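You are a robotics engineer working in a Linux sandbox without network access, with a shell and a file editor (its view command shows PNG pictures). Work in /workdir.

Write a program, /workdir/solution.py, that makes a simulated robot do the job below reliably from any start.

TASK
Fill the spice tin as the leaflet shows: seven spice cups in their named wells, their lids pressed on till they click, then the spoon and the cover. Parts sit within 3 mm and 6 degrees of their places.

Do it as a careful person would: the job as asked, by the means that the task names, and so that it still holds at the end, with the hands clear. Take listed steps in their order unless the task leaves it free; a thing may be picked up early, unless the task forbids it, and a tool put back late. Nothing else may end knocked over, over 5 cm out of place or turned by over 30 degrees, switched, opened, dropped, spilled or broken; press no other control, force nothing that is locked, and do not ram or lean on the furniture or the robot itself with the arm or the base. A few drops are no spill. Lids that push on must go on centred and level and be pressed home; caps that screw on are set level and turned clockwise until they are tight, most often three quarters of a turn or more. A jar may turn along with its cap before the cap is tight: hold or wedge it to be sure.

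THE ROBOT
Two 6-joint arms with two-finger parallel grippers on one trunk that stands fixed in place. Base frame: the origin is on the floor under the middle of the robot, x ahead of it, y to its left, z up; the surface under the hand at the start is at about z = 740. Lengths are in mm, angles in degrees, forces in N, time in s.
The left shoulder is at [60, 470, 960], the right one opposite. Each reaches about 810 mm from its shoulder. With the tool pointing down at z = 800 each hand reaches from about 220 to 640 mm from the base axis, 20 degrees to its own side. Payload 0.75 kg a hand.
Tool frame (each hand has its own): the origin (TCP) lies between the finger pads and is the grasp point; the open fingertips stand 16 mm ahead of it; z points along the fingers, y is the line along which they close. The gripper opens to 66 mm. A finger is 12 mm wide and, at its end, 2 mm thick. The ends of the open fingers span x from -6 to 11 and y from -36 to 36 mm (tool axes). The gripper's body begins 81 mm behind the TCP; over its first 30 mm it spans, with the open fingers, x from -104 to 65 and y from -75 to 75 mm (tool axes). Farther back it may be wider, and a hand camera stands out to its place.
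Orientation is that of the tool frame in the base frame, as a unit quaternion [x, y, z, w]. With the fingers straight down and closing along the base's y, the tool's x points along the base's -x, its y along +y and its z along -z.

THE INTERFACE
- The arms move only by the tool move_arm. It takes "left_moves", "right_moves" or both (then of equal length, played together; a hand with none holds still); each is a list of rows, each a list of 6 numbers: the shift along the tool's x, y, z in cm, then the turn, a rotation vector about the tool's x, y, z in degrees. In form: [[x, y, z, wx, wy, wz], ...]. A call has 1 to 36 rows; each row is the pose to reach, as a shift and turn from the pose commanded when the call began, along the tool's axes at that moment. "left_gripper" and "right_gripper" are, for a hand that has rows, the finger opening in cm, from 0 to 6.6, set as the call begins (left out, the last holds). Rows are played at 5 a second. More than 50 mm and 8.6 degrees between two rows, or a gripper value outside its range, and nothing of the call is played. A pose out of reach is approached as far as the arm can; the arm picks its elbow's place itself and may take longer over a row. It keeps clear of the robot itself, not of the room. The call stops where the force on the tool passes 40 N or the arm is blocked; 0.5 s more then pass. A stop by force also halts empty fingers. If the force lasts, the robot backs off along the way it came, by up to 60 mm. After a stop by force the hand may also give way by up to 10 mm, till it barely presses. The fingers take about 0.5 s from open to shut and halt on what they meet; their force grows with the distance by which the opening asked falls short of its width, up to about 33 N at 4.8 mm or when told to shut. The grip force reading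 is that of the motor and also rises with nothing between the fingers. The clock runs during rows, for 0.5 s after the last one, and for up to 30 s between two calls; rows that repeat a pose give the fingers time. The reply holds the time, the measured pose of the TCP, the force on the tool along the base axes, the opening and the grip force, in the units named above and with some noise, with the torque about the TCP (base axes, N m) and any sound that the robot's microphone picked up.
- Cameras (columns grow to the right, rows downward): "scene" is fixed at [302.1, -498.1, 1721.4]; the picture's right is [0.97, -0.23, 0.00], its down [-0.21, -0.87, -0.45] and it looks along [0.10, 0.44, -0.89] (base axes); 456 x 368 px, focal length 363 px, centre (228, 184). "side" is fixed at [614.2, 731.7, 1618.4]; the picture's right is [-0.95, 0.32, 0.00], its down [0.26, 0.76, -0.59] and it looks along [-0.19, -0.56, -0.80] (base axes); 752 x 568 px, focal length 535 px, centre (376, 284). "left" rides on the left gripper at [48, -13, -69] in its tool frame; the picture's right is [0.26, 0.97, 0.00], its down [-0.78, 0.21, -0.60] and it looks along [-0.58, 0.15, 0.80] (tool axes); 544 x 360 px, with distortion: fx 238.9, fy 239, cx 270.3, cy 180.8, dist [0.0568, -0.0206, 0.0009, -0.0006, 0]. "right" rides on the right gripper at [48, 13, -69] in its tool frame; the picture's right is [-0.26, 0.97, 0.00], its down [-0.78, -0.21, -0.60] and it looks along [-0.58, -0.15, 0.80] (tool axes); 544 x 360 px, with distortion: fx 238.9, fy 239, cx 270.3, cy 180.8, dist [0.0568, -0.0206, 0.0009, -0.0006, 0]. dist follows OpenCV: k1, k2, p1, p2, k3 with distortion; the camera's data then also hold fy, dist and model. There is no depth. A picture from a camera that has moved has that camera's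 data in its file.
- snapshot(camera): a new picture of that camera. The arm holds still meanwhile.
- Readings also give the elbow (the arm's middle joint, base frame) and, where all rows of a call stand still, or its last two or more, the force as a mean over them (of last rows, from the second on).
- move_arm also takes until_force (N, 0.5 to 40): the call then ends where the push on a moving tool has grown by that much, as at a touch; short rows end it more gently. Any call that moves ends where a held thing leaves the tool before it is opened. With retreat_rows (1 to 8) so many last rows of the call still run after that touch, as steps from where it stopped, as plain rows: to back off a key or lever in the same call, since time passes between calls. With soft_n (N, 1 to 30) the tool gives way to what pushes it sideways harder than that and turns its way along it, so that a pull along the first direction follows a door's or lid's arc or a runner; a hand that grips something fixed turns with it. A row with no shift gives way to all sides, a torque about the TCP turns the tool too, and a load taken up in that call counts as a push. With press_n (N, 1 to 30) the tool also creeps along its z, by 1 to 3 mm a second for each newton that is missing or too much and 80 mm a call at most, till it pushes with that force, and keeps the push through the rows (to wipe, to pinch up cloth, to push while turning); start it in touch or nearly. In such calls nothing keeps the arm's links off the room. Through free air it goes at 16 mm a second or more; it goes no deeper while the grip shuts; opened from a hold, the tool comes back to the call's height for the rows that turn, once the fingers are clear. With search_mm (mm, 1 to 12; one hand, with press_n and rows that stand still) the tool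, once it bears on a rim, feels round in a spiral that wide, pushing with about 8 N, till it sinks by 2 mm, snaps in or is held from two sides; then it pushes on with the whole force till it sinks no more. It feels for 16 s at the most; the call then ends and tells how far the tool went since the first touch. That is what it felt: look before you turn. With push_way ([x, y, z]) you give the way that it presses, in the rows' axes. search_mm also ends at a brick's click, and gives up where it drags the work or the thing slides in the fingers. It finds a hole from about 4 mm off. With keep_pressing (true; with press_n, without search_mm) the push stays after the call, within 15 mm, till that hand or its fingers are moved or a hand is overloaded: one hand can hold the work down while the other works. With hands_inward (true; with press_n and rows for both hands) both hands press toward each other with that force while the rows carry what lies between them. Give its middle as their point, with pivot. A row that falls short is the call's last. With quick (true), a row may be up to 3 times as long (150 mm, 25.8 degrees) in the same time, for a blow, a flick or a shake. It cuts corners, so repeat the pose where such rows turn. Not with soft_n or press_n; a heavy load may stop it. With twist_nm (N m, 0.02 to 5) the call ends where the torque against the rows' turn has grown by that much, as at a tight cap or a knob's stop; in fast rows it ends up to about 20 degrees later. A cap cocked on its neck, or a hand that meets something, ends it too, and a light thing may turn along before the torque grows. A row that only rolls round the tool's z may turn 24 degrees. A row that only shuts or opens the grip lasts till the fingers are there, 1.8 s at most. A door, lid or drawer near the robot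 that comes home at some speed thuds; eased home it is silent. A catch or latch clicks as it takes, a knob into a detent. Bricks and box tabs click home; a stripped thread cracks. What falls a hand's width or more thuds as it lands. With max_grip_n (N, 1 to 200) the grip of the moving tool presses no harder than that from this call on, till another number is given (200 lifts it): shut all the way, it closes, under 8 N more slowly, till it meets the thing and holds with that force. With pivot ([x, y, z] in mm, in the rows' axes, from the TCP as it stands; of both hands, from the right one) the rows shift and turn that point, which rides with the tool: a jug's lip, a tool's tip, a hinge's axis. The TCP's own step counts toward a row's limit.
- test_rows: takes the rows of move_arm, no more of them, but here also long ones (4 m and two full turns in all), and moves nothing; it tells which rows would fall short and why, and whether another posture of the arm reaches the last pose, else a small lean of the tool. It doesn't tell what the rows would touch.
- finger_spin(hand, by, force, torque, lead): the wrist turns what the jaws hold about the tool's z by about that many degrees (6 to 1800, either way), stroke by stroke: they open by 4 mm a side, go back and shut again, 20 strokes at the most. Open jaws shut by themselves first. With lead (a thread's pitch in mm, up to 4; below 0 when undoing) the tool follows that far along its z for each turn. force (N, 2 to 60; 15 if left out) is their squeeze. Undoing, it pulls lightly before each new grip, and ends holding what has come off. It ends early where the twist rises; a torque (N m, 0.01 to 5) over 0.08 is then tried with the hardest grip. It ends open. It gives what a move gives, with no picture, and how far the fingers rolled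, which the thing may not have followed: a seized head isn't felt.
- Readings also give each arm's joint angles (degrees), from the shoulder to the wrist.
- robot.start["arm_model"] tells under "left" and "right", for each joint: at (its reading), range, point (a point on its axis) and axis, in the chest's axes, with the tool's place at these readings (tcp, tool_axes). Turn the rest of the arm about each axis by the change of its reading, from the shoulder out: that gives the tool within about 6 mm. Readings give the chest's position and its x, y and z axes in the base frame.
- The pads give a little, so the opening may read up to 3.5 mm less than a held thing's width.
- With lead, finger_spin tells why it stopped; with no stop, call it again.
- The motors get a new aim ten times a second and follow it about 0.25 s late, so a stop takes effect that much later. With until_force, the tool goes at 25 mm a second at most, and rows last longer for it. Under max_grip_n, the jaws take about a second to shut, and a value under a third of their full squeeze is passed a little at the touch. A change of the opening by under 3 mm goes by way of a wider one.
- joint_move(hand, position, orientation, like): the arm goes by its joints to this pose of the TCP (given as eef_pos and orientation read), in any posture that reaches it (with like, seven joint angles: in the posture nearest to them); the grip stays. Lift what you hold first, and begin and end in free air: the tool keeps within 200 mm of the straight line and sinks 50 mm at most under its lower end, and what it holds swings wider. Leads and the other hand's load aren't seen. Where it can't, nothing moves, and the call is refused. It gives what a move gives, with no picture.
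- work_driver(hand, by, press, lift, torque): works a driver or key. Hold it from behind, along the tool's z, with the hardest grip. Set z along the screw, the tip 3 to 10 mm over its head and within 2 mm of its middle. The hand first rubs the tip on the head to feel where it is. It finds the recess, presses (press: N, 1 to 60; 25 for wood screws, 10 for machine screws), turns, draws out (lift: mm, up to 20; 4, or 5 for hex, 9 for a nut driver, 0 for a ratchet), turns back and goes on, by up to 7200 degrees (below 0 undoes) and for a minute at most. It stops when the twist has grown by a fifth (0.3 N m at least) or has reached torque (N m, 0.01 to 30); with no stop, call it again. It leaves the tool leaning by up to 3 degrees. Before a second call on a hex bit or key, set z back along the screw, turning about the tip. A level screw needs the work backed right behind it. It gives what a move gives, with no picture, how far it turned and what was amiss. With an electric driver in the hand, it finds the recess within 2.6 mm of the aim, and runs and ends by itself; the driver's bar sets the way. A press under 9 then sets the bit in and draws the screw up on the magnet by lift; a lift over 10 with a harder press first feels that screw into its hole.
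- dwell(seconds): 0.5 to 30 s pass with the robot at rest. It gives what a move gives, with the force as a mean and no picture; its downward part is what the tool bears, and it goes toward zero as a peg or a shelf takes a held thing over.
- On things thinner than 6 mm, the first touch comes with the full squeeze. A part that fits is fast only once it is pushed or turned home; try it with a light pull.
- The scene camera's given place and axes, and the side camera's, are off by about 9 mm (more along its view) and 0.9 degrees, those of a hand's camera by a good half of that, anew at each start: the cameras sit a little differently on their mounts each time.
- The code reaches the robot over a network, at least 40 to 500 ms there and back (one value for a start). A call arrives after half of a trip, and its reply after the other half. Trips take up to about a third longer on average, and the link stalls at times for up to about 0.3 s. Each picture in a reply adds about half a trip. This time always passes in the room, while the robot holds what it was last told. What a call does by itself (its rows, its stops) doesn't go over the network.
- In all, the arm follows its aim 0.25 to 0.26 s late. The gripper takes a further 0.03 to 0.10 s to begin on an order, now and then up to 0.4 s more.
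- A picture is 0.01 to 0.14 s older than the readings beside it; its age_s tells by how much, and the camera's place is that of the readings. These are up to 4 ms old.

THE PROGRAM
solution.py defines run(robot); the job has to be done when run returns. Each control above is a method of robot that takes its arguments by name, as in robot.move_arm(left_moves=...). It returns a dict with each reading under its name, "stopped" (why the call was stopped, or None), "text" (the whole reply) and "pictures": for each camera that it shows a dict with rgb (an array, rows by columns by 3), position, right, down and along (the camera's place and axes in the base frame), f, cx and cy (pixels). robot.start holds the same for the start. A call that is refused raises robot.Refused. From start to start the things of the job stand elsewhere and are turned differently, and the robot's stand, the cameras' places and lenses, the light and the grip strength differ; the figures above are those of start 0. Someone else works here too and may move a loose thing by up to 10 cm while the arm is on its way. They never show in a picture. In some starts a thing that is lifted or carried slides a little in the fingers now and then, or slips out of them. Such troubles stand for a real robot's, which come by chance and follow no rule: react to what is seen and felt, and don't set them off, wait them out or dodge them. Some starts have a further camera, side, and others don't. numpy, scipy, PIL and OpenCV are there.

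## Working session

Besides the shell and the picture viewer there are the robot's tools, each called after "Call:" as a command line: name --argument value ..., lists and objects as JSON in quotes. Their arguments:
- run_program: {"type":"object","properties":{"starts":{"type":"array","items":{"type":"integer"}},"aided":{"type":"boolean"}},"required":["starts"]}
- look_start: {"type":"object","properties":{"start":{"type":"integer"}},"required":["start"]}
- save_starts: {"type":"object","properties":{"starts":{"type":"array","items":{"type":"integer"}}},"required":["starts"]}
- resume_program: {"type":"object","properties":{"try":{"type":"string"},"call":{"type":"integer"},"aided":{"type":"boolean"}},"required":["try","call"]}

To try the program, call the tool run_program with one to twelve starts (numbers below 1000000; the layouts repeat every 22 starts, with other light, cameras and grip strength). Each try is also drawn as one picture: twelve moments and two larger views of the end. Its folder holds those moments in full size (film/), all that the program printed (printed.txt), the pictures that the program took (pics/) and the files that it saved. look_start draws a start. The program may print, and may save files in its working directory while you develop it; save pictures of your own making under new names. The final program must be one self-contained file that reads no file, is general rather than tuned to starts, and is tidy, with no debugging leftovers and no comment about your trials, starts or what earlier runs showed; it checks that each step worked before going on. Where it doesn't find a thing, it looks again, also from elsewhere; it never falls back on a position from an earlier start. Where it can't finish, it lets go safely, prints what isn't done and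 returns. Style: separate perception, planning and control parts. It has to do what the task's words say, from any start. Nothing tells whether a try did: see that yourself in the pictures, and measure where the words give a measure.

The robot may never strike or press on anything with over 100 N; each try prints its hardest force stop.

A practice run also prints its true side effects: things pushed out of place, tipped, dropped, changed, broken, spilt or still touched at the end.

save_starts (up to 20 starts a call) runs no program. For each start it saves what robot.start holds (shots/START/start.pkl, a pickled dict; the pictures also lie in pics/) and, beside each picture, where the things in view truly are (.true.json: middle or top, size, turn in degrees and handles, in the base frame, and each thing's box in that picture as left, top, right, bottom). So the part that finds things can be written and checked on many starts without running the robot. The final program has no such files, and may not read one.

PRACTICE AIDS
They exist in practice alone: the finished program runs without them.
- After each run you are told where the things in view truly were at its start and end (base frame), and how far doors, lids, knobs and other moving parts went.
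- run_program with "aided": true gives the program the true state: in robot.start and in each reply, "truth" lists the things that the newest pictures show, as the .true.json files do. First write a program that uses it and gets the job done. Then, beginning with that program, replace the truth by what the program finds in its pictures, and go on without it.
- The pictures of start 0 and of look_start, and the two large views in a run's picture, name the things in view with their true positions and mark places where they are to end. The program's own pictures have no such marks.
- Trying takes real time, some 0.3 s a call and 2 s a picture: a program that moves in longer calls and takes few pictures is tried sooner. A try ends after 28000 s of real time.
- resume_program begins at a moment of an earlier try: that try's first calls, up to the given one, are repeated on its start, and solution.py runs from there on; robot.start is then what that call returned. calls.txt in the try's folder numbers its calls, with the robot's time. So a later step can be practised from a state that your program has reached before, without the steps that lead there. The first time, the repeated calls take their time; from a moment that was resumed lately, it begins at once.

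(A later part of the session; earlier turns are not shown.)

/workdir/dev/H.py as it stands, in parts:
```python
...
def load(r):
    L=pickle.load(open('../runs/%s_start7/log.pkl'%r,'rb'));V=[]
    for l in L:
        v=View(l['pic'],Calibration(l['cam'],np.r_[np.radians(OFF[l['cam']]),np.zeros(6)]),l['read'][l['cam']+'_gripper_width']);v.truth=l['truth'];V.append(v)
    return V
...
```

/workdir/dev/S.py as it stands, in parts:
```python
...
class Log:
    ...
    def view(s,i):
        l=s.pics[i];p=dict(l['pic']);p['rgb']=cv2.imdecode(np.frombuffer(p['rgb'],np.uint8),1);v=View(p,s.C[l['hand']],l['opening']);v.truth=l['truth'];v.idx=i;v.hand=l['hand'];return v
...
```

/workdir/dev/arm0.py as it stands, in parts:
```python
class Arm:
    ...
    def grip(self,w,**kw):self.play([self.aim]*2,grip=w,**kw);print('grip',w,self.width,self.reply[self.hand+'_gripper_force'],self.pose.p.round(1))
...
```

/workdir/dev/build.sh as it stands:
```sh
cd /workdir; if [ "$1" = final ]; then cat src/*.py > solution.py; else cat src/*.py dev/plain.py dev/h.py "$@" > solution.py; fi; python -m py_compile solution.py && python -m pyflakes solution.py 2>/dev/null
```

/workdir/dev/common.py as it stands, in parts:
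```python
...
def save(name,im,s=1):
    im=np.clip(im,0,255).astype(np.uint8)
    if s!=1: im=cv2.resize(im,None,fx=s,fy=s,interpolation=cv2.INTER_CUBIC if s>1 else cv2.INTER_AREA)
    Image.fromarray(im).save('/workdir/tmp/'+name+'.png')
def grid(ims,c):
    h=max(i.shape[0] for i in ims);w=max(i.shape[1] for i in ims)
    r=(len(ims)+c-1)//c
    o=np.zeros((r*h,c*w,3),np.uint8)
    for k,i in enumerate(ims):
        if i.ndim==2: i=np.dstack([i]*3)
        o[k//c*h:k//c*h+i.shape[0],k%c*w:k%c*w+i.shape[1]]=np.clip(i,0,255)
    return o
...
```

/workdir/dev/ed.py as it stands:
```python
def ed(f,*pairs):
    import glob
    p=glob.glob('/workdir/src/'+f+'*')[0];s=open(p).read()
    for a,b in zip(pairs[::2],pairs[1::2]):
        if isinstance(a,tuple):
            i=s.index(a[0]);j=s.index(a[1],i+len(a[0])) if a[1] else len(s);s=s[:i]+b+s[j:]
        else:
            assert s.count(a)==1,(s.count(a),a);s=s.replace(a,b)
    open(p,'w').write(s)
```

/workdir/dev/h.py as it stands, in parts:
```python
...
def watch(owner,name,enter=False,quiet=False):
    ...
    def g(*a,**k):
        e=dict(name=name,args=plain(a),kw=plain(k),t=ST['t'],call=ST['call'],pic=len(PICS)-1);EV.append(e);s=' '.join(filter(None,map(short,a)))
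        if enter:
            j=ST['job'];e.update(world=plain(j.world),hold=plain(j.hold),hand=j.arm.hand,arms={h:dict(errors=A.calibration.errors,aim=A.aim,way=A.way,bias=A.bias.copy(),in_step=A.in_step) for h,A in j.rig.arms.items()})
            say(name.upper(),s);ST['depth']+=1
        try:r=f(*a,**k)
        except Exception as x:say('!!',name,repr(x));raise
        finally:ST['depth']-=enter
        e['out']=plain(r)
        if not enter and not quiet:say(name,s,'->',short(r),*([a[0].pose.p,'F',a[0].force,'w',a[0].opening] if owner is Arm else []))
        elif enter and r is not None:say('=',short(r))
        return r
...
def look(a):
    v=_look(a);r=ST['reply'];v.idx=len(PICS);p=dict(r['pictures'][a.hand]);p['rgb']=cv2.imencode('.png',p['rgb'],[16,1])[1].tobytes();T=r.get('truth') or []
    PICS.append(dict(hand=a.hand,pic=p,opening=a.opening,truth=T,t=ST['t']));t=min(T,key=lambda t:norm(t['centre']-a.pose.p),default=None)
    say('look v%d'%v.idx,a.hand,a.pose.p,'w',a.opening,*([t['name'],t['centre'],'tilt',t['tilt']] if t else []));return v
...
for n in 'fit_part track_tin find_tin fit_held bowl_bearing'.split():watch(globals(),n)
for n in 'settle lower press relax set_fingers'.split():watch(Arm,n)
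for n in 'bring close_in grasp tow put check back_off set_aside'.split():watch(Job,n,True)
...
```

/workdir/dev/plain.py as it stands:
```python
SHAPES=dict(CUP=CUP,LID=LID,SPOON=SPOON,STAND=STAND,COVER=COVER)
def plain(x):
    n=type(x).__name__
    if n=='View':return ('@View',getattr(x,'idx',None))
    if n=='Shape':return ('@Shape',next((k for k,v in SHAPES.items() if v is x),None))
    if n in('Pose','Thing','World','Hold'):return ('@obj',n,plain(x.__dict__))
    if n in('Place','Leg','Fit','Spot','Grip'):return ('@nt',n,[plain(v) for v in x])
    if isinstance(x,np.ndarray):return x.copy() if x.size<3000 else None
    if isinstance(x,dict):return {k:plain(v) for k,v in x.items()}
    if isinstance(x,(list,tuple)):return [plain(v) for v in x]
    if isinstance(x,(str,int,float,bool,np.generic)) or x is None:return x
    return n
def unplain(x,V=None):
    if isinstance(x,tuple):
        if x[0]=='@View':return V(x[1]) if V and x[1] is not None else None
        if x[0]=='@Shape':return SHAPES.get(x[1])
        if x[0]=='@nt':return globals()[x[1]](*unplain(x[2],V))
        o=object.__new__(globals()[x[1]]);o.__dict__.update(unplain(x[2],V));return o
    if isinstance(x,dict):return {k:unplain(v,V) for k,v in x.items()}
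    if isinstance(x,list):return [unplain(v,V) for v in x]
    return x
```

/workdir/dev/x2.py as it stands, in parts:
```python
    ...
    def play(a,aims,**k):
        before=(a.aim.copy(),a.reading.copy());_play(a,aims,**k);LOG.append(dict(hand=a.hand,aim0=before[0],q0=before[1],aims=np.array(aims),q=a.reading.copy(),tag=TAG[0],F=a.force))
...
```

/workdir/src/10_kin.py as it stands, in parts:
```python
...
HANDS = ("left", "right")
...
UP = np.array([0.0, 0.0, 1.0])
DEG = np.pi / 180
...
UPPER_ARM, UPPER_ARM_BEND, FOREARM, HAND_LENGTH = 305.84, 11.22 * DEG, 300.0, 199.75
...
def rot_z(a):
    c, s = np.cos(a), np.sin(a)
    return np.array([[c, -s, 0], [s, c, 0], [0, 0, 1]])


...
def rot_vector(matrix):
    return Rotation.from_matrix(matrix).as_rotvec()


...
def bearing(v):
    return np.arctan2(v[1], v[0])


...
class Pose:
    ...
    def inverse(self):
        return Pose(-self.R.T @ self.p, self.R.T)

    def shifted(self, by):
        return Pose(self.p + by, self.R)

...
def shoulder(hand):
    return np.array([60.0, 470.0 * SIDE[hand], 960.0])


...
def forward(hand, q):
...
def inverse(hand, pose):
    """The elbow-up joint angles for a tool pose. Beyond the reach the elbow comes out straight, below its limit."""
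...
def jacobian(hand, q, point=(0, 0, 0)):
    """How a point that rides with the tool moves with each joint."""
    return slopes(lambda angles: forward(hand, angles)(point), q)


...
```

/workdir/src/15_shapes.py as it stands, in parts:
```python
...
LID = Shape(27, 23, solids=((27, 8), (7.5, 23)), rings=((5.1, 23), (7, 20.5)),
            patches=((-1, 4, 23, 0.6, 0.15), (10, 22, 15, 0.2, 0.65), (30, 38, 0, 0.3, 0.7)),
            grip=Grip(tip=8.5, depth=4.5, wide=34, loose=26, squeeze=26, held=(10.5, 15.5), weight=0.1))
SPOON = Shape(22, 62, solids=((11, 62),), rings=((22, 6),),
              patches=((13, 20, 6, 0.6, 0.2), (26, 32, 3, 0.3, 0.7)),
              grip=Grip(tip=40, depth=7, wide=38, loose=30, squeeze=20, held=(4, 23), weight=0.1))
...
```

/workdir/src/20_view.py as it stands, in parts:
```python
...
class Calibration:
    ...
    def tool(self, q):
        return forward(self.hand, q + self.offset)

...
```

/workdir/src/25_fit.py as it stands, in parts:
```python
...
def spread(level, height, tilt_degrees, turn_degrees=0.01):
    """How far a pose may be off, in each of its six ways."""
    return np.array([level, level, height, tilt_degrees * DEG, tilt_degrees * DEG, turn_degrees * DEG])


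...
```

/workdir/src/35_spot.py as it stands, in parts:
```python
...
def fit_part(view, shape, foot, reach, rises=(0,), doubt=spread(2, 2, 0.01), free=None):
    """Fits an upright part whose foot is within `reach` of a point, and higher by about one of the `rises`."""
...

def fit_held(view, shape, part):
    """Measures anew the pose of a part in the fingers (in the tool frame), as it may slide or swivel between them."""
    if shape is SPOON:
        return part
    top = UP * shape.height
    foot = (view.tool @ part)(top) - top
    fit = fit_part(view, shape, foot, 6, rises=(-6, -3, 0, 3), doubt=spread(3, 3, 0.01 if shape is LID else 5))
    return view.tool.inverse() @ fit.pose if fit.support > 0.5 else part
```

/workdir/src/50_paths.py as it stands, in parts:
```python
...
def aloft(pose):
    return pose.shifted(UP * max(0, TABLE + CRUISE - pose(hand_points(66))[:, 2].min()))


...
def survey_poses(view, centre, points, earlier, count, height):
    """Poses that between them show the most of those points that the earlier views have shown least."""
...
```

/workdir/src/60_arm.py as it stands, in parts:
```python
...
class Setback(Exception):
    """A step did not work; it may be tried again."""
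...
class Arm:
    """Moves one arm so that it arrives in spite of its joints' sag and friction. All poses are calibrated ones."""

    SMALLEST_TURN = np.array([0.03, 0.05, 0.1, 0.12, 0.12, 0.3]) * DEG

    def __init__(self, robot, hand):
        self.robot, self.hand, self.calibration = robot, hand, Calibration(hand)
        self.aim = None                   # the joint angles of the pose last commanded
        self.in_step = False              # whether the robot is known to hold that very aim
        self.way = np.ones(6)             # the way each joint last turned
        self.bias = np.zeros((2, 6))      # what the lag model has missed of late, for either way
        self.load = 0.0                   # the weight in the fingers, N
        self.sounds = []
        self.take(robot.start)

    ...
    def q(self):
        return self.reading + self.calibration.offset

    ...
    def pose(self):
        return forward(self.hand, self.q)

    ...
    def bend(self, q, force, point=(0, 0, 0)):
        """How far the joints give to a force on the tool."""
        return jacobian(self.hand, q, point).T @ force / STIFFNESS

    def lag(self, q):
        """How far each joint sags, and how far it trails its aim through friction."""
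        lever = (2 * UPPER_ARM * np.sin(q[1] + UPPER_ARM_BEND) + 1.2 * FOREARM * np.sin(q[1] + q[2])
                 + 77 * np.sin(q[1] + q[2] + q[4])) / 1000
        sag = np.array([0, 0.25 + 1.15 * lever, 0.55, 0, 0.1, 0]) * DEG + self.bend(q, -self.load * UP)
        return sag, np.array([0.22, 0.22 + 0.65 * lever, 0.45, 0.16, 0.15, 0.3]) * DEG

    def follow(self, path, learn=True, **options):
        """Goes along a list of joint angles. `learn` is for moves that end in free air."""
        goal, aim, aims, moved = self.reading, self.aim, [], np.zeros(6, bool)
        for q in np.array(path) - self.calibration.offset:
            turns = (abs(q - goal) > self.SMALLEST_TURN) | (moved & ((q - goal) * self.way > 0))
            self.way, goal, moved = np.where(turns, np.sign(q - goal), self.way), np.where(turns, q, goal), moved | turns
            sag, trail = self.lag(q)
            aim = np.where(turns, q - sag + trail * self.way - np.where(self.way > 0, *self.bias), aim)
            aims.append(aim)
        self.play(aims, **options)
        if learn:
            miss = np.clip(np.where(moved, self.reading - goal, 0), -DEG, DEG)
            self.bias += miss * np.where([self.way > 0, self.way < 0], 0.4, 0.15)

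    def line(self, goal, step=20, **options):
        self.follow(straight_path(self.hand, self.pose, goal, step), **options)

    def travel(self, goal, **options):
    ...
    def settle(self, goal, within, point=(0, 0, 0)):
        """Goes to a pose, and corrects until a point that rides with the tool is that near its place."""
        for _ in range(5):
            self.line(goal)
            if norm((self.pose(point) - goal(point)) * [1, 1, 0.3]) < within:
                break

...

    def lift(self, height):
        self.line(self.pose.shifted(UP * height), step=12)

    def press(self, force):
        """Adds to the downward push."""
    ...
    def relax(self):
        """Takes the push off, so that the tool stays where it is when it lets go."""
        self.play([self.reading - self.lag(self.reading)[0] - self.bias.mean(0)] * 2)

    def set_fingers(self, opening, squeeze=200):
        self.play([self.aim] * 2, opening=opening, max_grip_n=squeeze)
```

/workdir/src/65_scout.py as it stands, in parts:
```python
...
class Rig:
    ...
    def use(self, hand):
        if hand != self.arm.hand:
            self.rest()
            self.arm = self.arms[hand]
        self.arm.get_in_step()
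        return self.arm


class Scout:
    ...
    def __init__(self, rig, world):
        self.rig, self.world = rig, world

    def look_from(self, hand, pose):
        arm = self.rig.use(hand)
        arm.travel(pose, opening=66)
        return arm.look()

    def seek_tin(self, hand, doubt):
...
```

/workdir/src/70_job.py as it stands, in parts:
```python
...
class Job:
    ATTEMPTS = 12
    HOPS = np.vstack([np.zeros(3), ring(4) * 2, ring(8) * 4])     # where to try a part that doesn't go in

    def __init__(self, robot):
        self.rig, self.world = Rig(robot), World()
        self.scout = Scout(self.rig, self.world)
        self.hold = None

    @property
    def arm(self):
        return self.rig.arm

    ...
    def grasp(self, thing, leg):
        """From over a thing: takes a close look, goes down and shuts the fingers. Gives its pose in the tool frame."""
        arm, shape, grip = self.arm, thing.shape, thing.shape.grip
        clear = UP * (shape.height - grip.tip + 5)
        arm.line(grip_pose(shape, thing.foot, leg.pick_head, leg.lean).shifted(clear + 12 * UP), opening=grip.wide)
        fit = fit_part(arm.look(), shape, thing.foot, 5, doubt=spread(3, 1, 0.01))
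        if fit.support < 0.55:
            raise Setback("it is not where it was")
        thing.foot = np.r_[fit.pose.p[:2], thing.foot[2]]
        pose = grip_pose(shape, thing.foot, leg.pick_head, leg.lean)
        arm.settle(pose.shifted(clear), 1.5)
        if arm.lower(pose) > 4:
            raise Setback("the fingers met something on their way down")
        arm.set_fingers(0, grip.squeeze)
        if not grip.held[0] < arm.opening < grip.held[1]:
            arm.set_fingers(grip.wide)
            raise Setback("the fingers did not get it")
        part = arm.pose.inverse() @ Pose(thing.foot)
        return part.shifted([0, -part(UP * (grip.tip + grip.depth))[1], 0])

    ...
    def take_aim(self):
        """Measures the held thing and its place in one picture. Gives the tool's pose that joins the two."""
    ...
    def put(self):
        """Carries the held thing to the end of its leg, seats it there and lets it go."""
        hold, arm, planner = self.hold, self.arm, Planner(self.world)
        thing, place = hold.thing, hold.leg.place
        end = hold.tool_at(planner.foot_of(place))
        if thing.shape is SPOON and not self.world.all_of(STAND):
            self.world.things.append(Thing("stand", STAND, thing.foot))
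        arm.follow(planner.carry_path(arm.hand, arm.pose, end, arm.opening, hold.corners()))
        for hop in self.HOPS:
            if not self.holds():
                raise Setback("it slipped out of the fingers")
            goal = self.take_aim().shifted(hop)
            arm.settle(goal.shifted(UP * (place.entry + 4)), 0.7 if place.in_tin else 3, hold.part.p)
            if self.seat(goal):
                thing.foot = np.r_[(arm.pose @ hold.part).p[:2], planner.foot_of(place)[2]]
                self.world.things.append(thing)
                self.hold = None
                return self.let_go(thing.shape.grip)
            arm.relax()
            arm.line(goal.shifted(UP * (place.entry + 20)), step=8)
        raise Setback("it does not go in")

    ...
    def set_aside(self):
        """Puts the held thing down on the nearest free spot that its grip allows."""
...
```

```bash
cd /workdir/dev; cat > t18.py <<'E'
from S import *
A=[]
for s in (0,5,8):
  L=pickle.load(open('../runs/015_start%d/log.pkl'%s,'rb'))
  for l in L:l['s']=s;l['a']=l['aims'][-1];l['e']=(l['q']-l['a'])/DEG
  A+=L
  for h in HANDS:
    for tags in (('travel',),('line','z14','z10','z6','z0')):
        e=np.array([l['e'] for l in L if l['hand']==h and l['tag'] in tags]);print(s,h[0],tags[0],e.mean(0),e.std(0))
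def cart(l,q0,q1):
    a,b=forward(l['hand'],q0),forward(l['hand'],q1);R=rot_z(bearing(a.p-shoulder(l['hand'])))
    return np.r_[(b.p-a.p)@R,rot_vector(b.R@a.R.T)@R/DEG]
for tag in ('wait','fingers'):
    d=np.array([cart(l,l['q0'],l['q']) for l in A if l['tag']==tag]);print(tag,'move',d.mean(0),d.std(0))
for tag in ('line','z14','z10','z6','z0'):
    d=np.array([cart(l,l['a'],l['q']) for l in A if l['tag']==tag]);d2=np.array([cart(l,l['a'],l['q'])-cart(l,l['aim0'],l['q0']) for l in A if l['tag']==tag]);d3=np.array([cart(l,l['q0'],l['q']) for l in A if l['tag']==tag])
    print(tag,'q-aim',d.mean(0),d.std(0),'diff',d2.std(0),'move',d3.std(0)[:3])
e=np.array([l['e'] for l in A if l['tag'] in ('z14','z10','z6','z0')]);print(np.corrcoef(e.T))
E
python t18.py
```

```text
0 l travel [-0.02  0.77  0.74 -0.12 -0.16  0.  ] [0.29 0.45 0.59 0.15 0.28 0.56]
0 l line [-0.07  0.5   0.11 -0.14  0.07  0.15] [0.32 0.27 0.34 0.26 0.29 0.37]
0 r travel [ 0.15  1.09  0.58 -0.26 -0.01  0.03] [0.3  0.73 0.46 0.27 0.19 0.54]
0 r line [-0.06  0.39  0.13 -0.16  0.12  0.03] [0.27 0.16 0.22 0.2  0.21 0.31]
5 l travel [-0.13  0.7   0.73 -0.13  0.09 -0.1 ] [0.22 0.62 0.64 0.2  0.36 0.47]
5 l line [-0.02  0.23  0.12 -0.19  0.2   0.2 ] [0.26 0.16 0.17 0.26 0.15 0.37]
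5 r travel [-0.02  0.87  0.55 -0.21 -0.04 -0.15] [0.35 0.56 0.7  0.34 0.17 0.51]
5 r line [ 0.04  0.32  0.09 -0.29  0.14  0.18] [0.35 0.15 0.28 0.23 0.23 0.27]
8 l travel [-0.2   0.91  0.82 -0.24 -0.06 -0.15] [0.19 0.62 0.63 0.3  0.28 0.27]
8 l line [ 0.04  0.45  0.08 -0.25  0.07  0.2 ] [0.33 0.33 0.25 0.21 0.21 0.28]
8 r travel [-0.    1.35  0.68 -0.2  -0.07 -0.16] [0.35 0.49 0.51 0.37 0.17 0.44]
8 r line [-0.03  0.38  0.11 -0.23  0.15  0.18] [0.34 0.19 0.2  0.31 0.16 0.32]
wait move [-0.13 -0.03 -0.46 -0.    0.02 -0.01] [0.26 0.25 0.38 0.06 0.07 0.07]
fingers move [-0.38 -0.15 -0.83 -0.04  0.06 -0.05] [0.58 0.58 0.67 0.19 0.21 0.18]
line q-aim [-1.42  0.24 -3.72  0.01  0.66  0.06] [0.76 2.48 1.69 0.14 0.2  0.32] diff [2.07 2.78 4.23 0.24 0.55 0.51] move [1.34 1.37 1.55]
z14 q-aim [-1.58 -0.68 -3.83 -0.01  0.61 -0.04] [0.81 2.45 2.   0.14 0.24 0.34] diff [1.86 2.27 5.   0.22 0.7  0.36] move [0.69 0.79 1.17]
z10 q-aim [-2.02 -0.39 -4.35 -0.04  0.71  0.01] [1.52 2.4  2.48 0.16 0.37 0.34] diff [1.37 2.93 1.67 0.17 0.37 0.43] move [0.76 0.84 1.07]
z6 q-aim [-1.86  0.13 -4.39 -0.    0.67  0.08] [1.11 2.42 3.29 0.14 0.37 0.35] diff [1.62 2.49 2.64 0.17 0.4  0.39] move [0.74 0.8  0.99]
z0 q-aim [-1.79  0.27 -3.85  0.03  0.65  0.1 ] [0.78 2.46 2.03 0.13 0.25 0.34] diff [0.92 2.83 2.12 0.17 0.28 0.42] move [0.91 0.71 1.05]
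[[ 1.    0.14 -0.16 -0.21 -0.09  0.21]
 [ 0.14  1.   -0.29 -0.11  0.05  0.14]
 [-0.16 -0.29  1.    0.27 -0.49 -0.3 ]
 [-0.21 -0.11  0.27  1.   -0.25 -0.81]
 [-0.09  0.05 -0.49 -0.25  1.    0.24]
 [ 0.21  0.14 -0.3  -0.81  0.24  1.  ]]
```

```bash
cd /workdir/dev; cat > t19.py <<'E'
from S import *
A=[]
for s in (0,5,8):
  for l in pickle.load(open('../runs/015_start%d/log.pkl'%s,'rb')):
    if l['tag'] not in('wait','rest'):l['s']=s;A.append(l)
def lev(h,q):
    hand=-jacobian(h,q,(-10,0,-115))[2]/1000
    return hand,(2*UPPER_ARM*np.sin(q[1]+UPPER_ARM_BEND)+1.2*FOREARM*np.sin(q[1]+q[2])+77*np.sin(q[1]+q[2]+q[4]))/1000
for l in A:l['hd'],l['lv']=lev(l['hand'],l['q'])
def pred(l,j,p):
    x=l['lv'] if j==1 else l['hd'][j]
    sag=p[0]+p[1]*x;tr=abs(p[2]+p[3]*abs(x));q=l['q0'][j]/DEG
    for a in l['aims'][:,j]/DEG:q=min(max(q,a+sag-tr),a+sag+tr)
    return q-l['q'][j]/DEG
old=[[0,0,.22,0],[.25,1.15,.22,.65],[.55,0,.45,0],[0,0,.16,0],[.1,0,.15,0],[0,0,.3,0]]
for j in range(6):
    f=lambda p,S=A:np.r_[[pred(l,j,p) for l in S],(p-old[j])*.02]
    r=least_squares(f,np.array(old[j])+.01,loss='soft_l1',f_scale=.3);x=np.array([l['lv'] if j==1 else l['hd'][j] for l in A])
    print(j,r.x,'x',x.mean().round(2),x.std().round(2),'rms old',f(np.array(old[j])).std().round(2),f(np.array(old[j])).mean().round(2),'new',r.fun.std().round(2),'ac',np.corrcoef(r.fun[1:],r.fun[:-1])[0,1].round(2))
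    for l in A:l['r%d'%j]=pred(l,j,r.x)
    print('    ',[least_squares(lambda p:f(r.x+[p[0],0,p[1],0],[l for l in A if l['s']==s and l['hand']==h]),[0,0]).x for s in (0,5,8) for h in HANDS])
for tag in ('travel','line','z14','z10','z6','z0','fingers'):
    d=np.array([(jacobian(l['hand'],l['q'])@[l['r%d'%j]*DEG for j in range(6)])@rot_z(bearing(forward(l['hand'],l['q']).p-shoulder(l['hand']))) for l in A if l['tag']==tag]);print(tag,d.mean(0),d.std(0))
E
python t19.py | sed 's/array//g'
```

```text
0 [-0.01  0.    0.32  0.  ] x 0.0 0.0 rms old 0.13 0.01 new 0.1 ac 0.14
     [([-0.03, -0.02]), ([ 0.01, -0.04]), ([-0.03, -0.08]), ([-0.02,  0.04]), ([0.03, 0.01]), ([-0.01,  0.02])]
1 [-0.03  1.68  0.14  0.87] x 0.63 0.15 rms old 0.16 -0.01 new 0.16 ac 0.32
     [([ 0.1 , -0.02]), ([0.02, 0.01]), ([-0.04,  0.04]), ([-0.05, -0.06]), ([-0.02, -0.03]), ([-0.02,  0.01])]
2 [-0.26  2.9   0.09  1.32] x 0.27 0.02 rms old 0.22 0.01 new 0.22 ac 0.24
     [([-0.09, -0.09]), ([-0.03, -0.03]), ([0.02, 0.01]), ([0.07, 0.12]), ([0.05, 0.07]), ([-0.01, -0.02])]
3 [ 0.01  7.14  0.13 -0.05] x -0.02 0.01 rms old 0.24 0.08 new 0.23 ac 0.24
     [([ 0.05, -0.01]), ([-0.03, -0.1 ]), ([0.02, 0.05]), ([-0.03,  0.08]), ([ 0.01, -0.01]), ([0.06, 0.03])]
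4 [0.   1.81 0.09 3.36] x 0.0 0.01 rms old 0.22 0.1 new 0.22 ac 0.19
     [([-0.03, -0.03]), ([ 0.05, -0.09]), ([ 0.14, -0.04]), ([-0.04,  0.06]), ([-0.05,  0.02]), ([-0.  , -0.01])]
5 [-0.08 -0.6   0.31 -0.01] x -0.0 0.0 rms old 0.28 0.07 new 0.29 ac 0.14
     [([-0.06,  0.08]), ([ 0.04, -0.16]), ([-0.01,  0.06]), ([ 0.05, -0.02]), ([ 0.04, -0.06]), ([-0.01, -0.01])]
travel [ 0.03  0.05 -0.31] [0.94 1.14 1.06]
line [-0.06  0.12  0.02] [0.73 0.64 0.75]
z14 [-0.03  0.05  0.09] [0.59 0.63 0.96]
z10 [-0.    0.06  0.21] [0.65 0.53 0.69]
z6 [ 0.1  -0.02  0.2 ] [0.81 0.49 0.79]
z0 [ 0.14 -0.13  0.19] [0.59 0.59 0.77]
fingers [0.21 0.11 0.37] [0.63 0.46 0.89]
```

```bash
cd /workdir; sed -n "1007,1060p" runs/014*/trace.txt | cut -c12- | grep -v "relax\|set_fingers [3-6]\|= True" | cut -c1-150; grep -A3 "CHECK" runs/014*/trace.txt | grep "fit_part\|track" | sed 's/.*track.*s0/s0/; s/.*fit_part//' | paste - - | cut -c1-110
cd dev; cat > t17.py <<'E'
from S import *
L=Log('014_start0');n=len(L.pics);save('a',grid([L.view(i).image for i in (n-10,n-7,n-6,n-5,n-2,n-1)],3))
E
python t17.py
```

```text
BRING spoon[439.3 -75.5 740. ]
 MEASURE_BOWL spoon[439.3 -75.5 740. ]
  look v129 right [421.6 -79.3 866.6] w 65.8 spice spoon [438.0, -70.0, 774.0] tilt 0
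  bowl_bearing v129 [439.3 -74.7 740. ] -> 1.58
 CLOSE_IN spoon[439.3 -74.7 740. ] leg(left c6 l33 h270>-90 tin)
  look v130 left [438.  -67.3 879.4] w 65.5 spice spoon [438.0, -70.0, 774.0] tilt 0
 GRASP spoon[438.4 -72.9 740. ] leg(left c6 l33 h270>-90 tin)
  look v131 left [437.8 -64.5 830.2] w 37.5 spice spoon [438.0, -70.0, 774.0] tilt 0
  fit_part v131 SPOON [438.4 -72.9 740. ] 5 -> fit([438.9 -72.9 739.8] t0.0 s1.00/0.76)
  settle [438.9 -65.4 822.1] 1.50 -> None [438.3 -65.4 819.8] F [ 3.9 -4.8 -2.1] w 37.5
  lower [438.9 -65.4 795.1] -> -3.04 [438.3 -64.8 792. ] F [-2.9  1.9  2.3] w 37.5
  set_fingers 0 20 -> None [437.5 -65.1 790.5] F [ 2.8 -3.1  1.7] w 7.4
 = [-20.9  -0.3  46.6]
 PUT 
  look v132 left [473.9  91.6 856.4] w 7.4 spice spoon [472.0, 88.0, 839.0] tilt 2
  fit_held v132 SPOON [-20.9  -0.3  46.6] -> [-20.9  -0.3  46.6]
  track_tin v132 [562.7  81.9 740. ] -> fit([563.1  82.1 740.4] t0.2 s0.71/0.35)
  settle [474.2  90.8 829.2] 0.70 [-20.9  -0.3  46.6] -> None [476.8  89.4 833.8] F [ 4.7 -2.8 -4. ] w 7.4
  lower [474.2  90.8 802.2] -> 2.50 [475.   88.  804.7] F [-1.3  0.4  3.1] w 5.3
 CHECK spoon[475.   79.8 752. ]
  look v133 left [476.4  86.1 867. ] w 66.0 spice spoon [472.0, 86.0, 786.0] tilt 0
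BRING cover[ 550.1 -216.8  740. ]
 CLOSE_IN cover[ 550.1 -216.8  740. ] leg(right c10 l50 h75>60 tin)
  look v134 right [ 545.8 -226.2  910. ] w 65.8 tin cover [550.0, -210.0, 787.0] tilt 0
 GRASP cover[ 550.1 -215.3  740. ] leg(right c10 l50 h75>60 tin)
  look v135 right [ 545.8 -225.2  860.7] w 49.9 tin cover [550.0, -210.0, 787.0] tilt 0
  fit_part v135 COVER [ 550.1 -215.3  740. ] 5 -> fit([ 550.3 -215.4  739.2] t0.0 s0.93/0.51)
  settle [ 548.3 -223.2  851.6] 1.50 -> None [ 547.9 -223.6  850.2] F [-8.5 -2.9  2.1] w 49.9
  lower [ 548.3 -223.2  826.6] -> 0.76 [ 548.8 -222.4  827.3] F [2.  0.7 3.2] w 49.9
  set_fingers 0 200 -> None [ 548.6 -222.2  826.3] F [ 0.6 -1.6  4.6] w 25.3
 = [-61.8   0.1  60.6]
 PUT 
  look v136 right [558.5  78.7 914.2] w 25.3 tin cover [561.0, 90.0, 874.0] tilt 0
  fit_part v136 COVER [563.2  84.7 828.2] 6 -> fit([562.7  85.  827.1] t0.2 s0.95/0.31)
  fit_held v136 COVER [-61.8   0.1  60.6] -> [-62.9  -0.1  61. ]
  track_tin v136 [563.1  82.1 740. ] -> fit([563.2  81.  740.8] t0.3 s0.86/0.24)
  settle [560.   74.9 861.1] 0.70 [-62.9  -0.1  61. ] -> None [559.5  75.7 860.9] F [-11.7  -9.2  -1.4] w 25.3
  lower [560.   74.9 841.1] -> 1.56 [559.8  74.8 842.7] F [-9.7 -8.6  2.2] w 25.3
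 CHECK cover[562.5  81.  754. ]
  look v137 right [560.5  73.7 892.2] w 66.0 tin cover [562.0, 85.0, 801.0] tilt 0
  fit_part v137 COVER [563.2  81.  754. ] 8 -> fit([564.2  79.9 754.6] t0.2 s0.94/0.53)
s0.77/0.80)	 v33 CUP [561.8  80.  744. ] 8 -> fit([562.3  79.4 744.9] t0.4 s1.00/1.00)
s0.78/0.76)	 v37 CUP [623.5 111.8 744.5] 8 -> fit([622.9 112.4 745.3] t0.3 s1.00/1.00)
s0.67/0.60)	 v44 CUP [622.   44.1 744.4] 8 -> fit([622.7  43.5 745. ] t0.4 s1.00/1.00)
s0.72/0.72)	 v48 CUP [562.5  11.  743.5] 8 -> fit([561.8  11.1 744.6] t0.5 s1.00/1.00)
s0.64/0.58)	 v52 CUP [504.8  46.3 743.4] 8 -> fit([504.9  45.1 744.5] t0.5 s1.00/1.00)
s0.66/0.60)	 v56 CUP [506.7 114.1 744.5] 8 -> fit([506.9 112.7 744.7] t0.4 s1.00/1.00)
s0.68/0.68)	 v60 CUP [566.6 146.9 744.3] 8 -> fit([567.3 146.9 745.2] t0.2 s1.00/1.00)
s0.79/0.61)	 v64 LID [566.6 146.5 781.3] 8 -> fit([566.8 147.1 781. ] t0.3 s0.88/1.00)
s0.80/0.55)	 v68 LID [506.8 114.  781.6] 8 -> fit([506.4 114.7 781.1] t0.2 s0.93/1.00)
s0.79/0.72)	 v72 LID [565.4  78.7 781. ] 8 -> fit([565.8  78.5 780.8] t0.3 s0.84/1.00)
s0.77/0.73)	 v113 LID [621.3 116.1 781.2] 8 -> fit([620.1 116.7 782.3] t0.3 s0.91/1.00)
s0.80/0.62)	 v117 LID [504.2  46.9 782. ] 8 -> fit([504.4  47.6 781.4] t0.1 s0.96/1.00)
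s0.76/0.62)	 v121 LID [563.5  13.1 781.5] 8 -> fit([563.6  13.5 780.9] t0.4 s0.89/1.00)
s0.70/0.47)	 v128 LID [621.8  47.5 780.1] 8 -> fit([621.8  46.8 780.8] t0.1 s0.82/1.00)
 v137 COVER [563.2  81.  754. ] 8 -> fit([564.2  79.9 754.6] t0.2 s0.94/0.53)	
```

View /workdir/tmp/a.png

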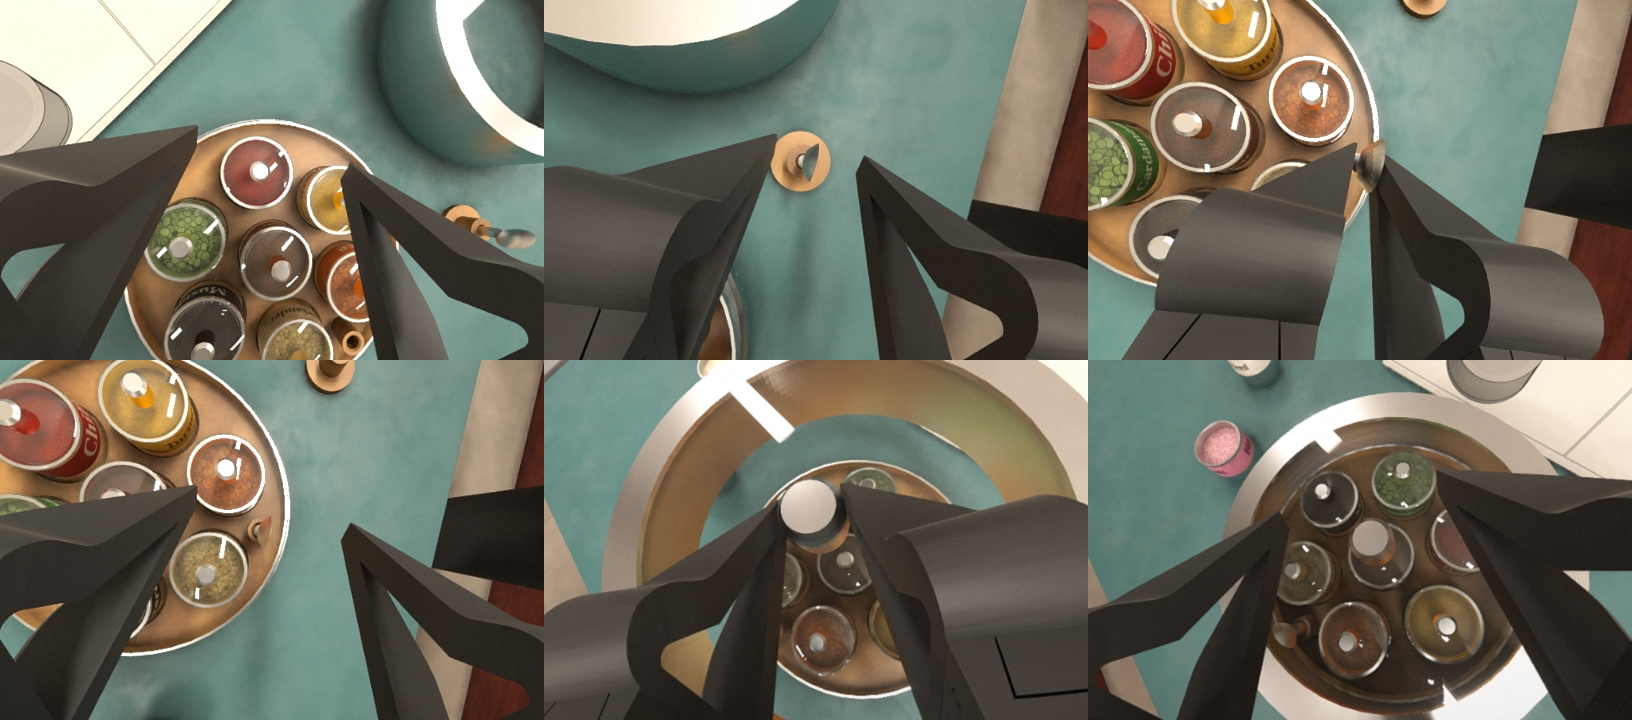

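```bash
cd /workdir/dev && python - <<'E'
from ed import ed
ed('60','''        self.way = np.ones(6)             # the way each joint last turned
''','',('    def lag(self','    def line('),'''    def lag(self, q):
        """How far each joint sags, and how far it trails its aim through friction."""
        arm_lever = (2 * UPPER_ARM * np.sin(q[1] + UPPER_ARM_BEND) + 1.2 * FOREARM * np.sin(q[1] + q[2])
                     + 77 * np.sin(q[1] + q[2] + q[4])) / 1000
        hand_lever = np.sin(q[1] + q[2]) * np.sin(q[3]) * np.sin(q[4])
        sag = np.array([0, 1.63 * arm_lever, 0.53, -0.6 * hand_lever, 0, 0]) * DEG + self.bend(q, -self.load * UP)
        return sag, np.array([0.31, 0.14 + 0.87 * arm_lever, 0.45, 0.13, 0.12, 0.3]) * DEG

    def follow(self, path, learn=True, **options):
        """Goes along a list of joint angles. `learn` is for moves that end in free air.

        A joint that turns is aimed ahead by its friction; one that is to stay is aimed where it is.
        """
        goal, way, aims = self.reading, np.zeros(6), []
        for q in np.array(path) - self.calibration.offset:
            turns = (abs(q - goal) > self.SMALLEST_TURN) | ((q - goal) * way > 0)
            way, goal = np.where(turns, np.sign(q - goal), way), np.where(turns, q, goal)
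            sag, trail = self.lag(goal) + self.bias
            aims.append(goal - sag + trail * way)
        self.play(aims, **options)
        if learn:
            self.bias += 0.06 * np.clip(self.reading - goal, -0.5 * DEG, 0.5 * DEG) * [abs(way), -way]

''','''# what the lag model has missed of late, for either way''','''# what the model of sag and friction has been found to miss''',
('''        """Takes the push off''','''    def set_fingers'''),'''        """Takes any push off, so that the tool stays where it is."""
        self.follow([self.q] * 2, learn=False)

''','''        self.play([self.aim] * 2, opening=opening, max_grip_n=squeeze)''','''        self.play([self.aim], opening=opening, max_grip_n=squeeze)''',
'''for _ in range(5):
            self.line(goal)''','''for _ in range(3):
            self.line(goal)''','''    def lift(self, height):
        self.line(self.pose.shifted(UP * height), step=12)

''','','np.array([0.03, 0.05, 0.1, 0.12, 0.12, 0.3])','np.array([0.04, 0.08, 0.1, 0.1, 0.1, 0.3])')
ed('35',('def fit_held(',None),'''def fit_held(view, shape, part):
    """Measures anew the pose of a part in the fingers (in the tool frame), as it may slide or swivel between them."""
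    if shape is SPOON:
        return part
    top = UP * shape.height
    foot = (view.tool @ part)(top) - top
    if shape is LID:      # its knob stands clear of the fingers, but is too small to show a height or a tilt
        fit = fit_part(view, shape, foot, 4, doubt=spread(3, 0.01, 0.01), free=np.ones_like(view.free))
    else:
        fit = fit_part(view, shape, foot, 6, rises=(-9, -6, -3, 0, 3), doubt=spread(3, 3, 5))
    return view.tool.inverse() @ fit.pose if fit.support > 0.5 else part
''')
ed('65','''        self.rig, self.world = rig, world
''','''        self.rig, self.world = rig, world
        self.last_view = {}
''','''        return arm.look()
''','''        self.last_view[hand] = arm.look()
        return self.last_view[hand]
''','''        arm = self.rig.use(hand)
        poses = survey_poses(self.look_from(hand, aloft(arm.pose)), centre''','''        poses = survey_poses(self.last_view[hand], centre''')
ed('70',('    HOPS =','\n'),'''    HOPS = ((0, 0), (0, 0), (2, 0), (-2, 0), (0, 2), (0, -2), (4, 0), (-4, 0))      # along and across the pads''',
'''goal = self.take_aim().shifted(hop)''','''goal = self.take_aim().shifted(rot_z(hold.leg.put_head)[:, :2] @ hop)''',
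'0.7 if place.in_tin else 3','1 if place.in_tin else 3',
'''        arm.set_fingers(0, grip.squeeze)''','''        arm.relax()
        arm.set_fingers(0, grip.squeeze)''',
'''        raise Setback("it does not go in")''','''        if place.in_tin and thing.shape is not SPOON:
            self.set_aside()
        raise Setback("it does not go in")''','ATTEMPTS = 12','ATTEMPTS = 9')
E
sed -i 's/way=A.way,//' h.py; sed -i "s/for n in 'settle lower press relax set_fingers'/for n in 'settle lower press set_fingers'/" h.py; sh build.sh
```

```text
(no output)
```

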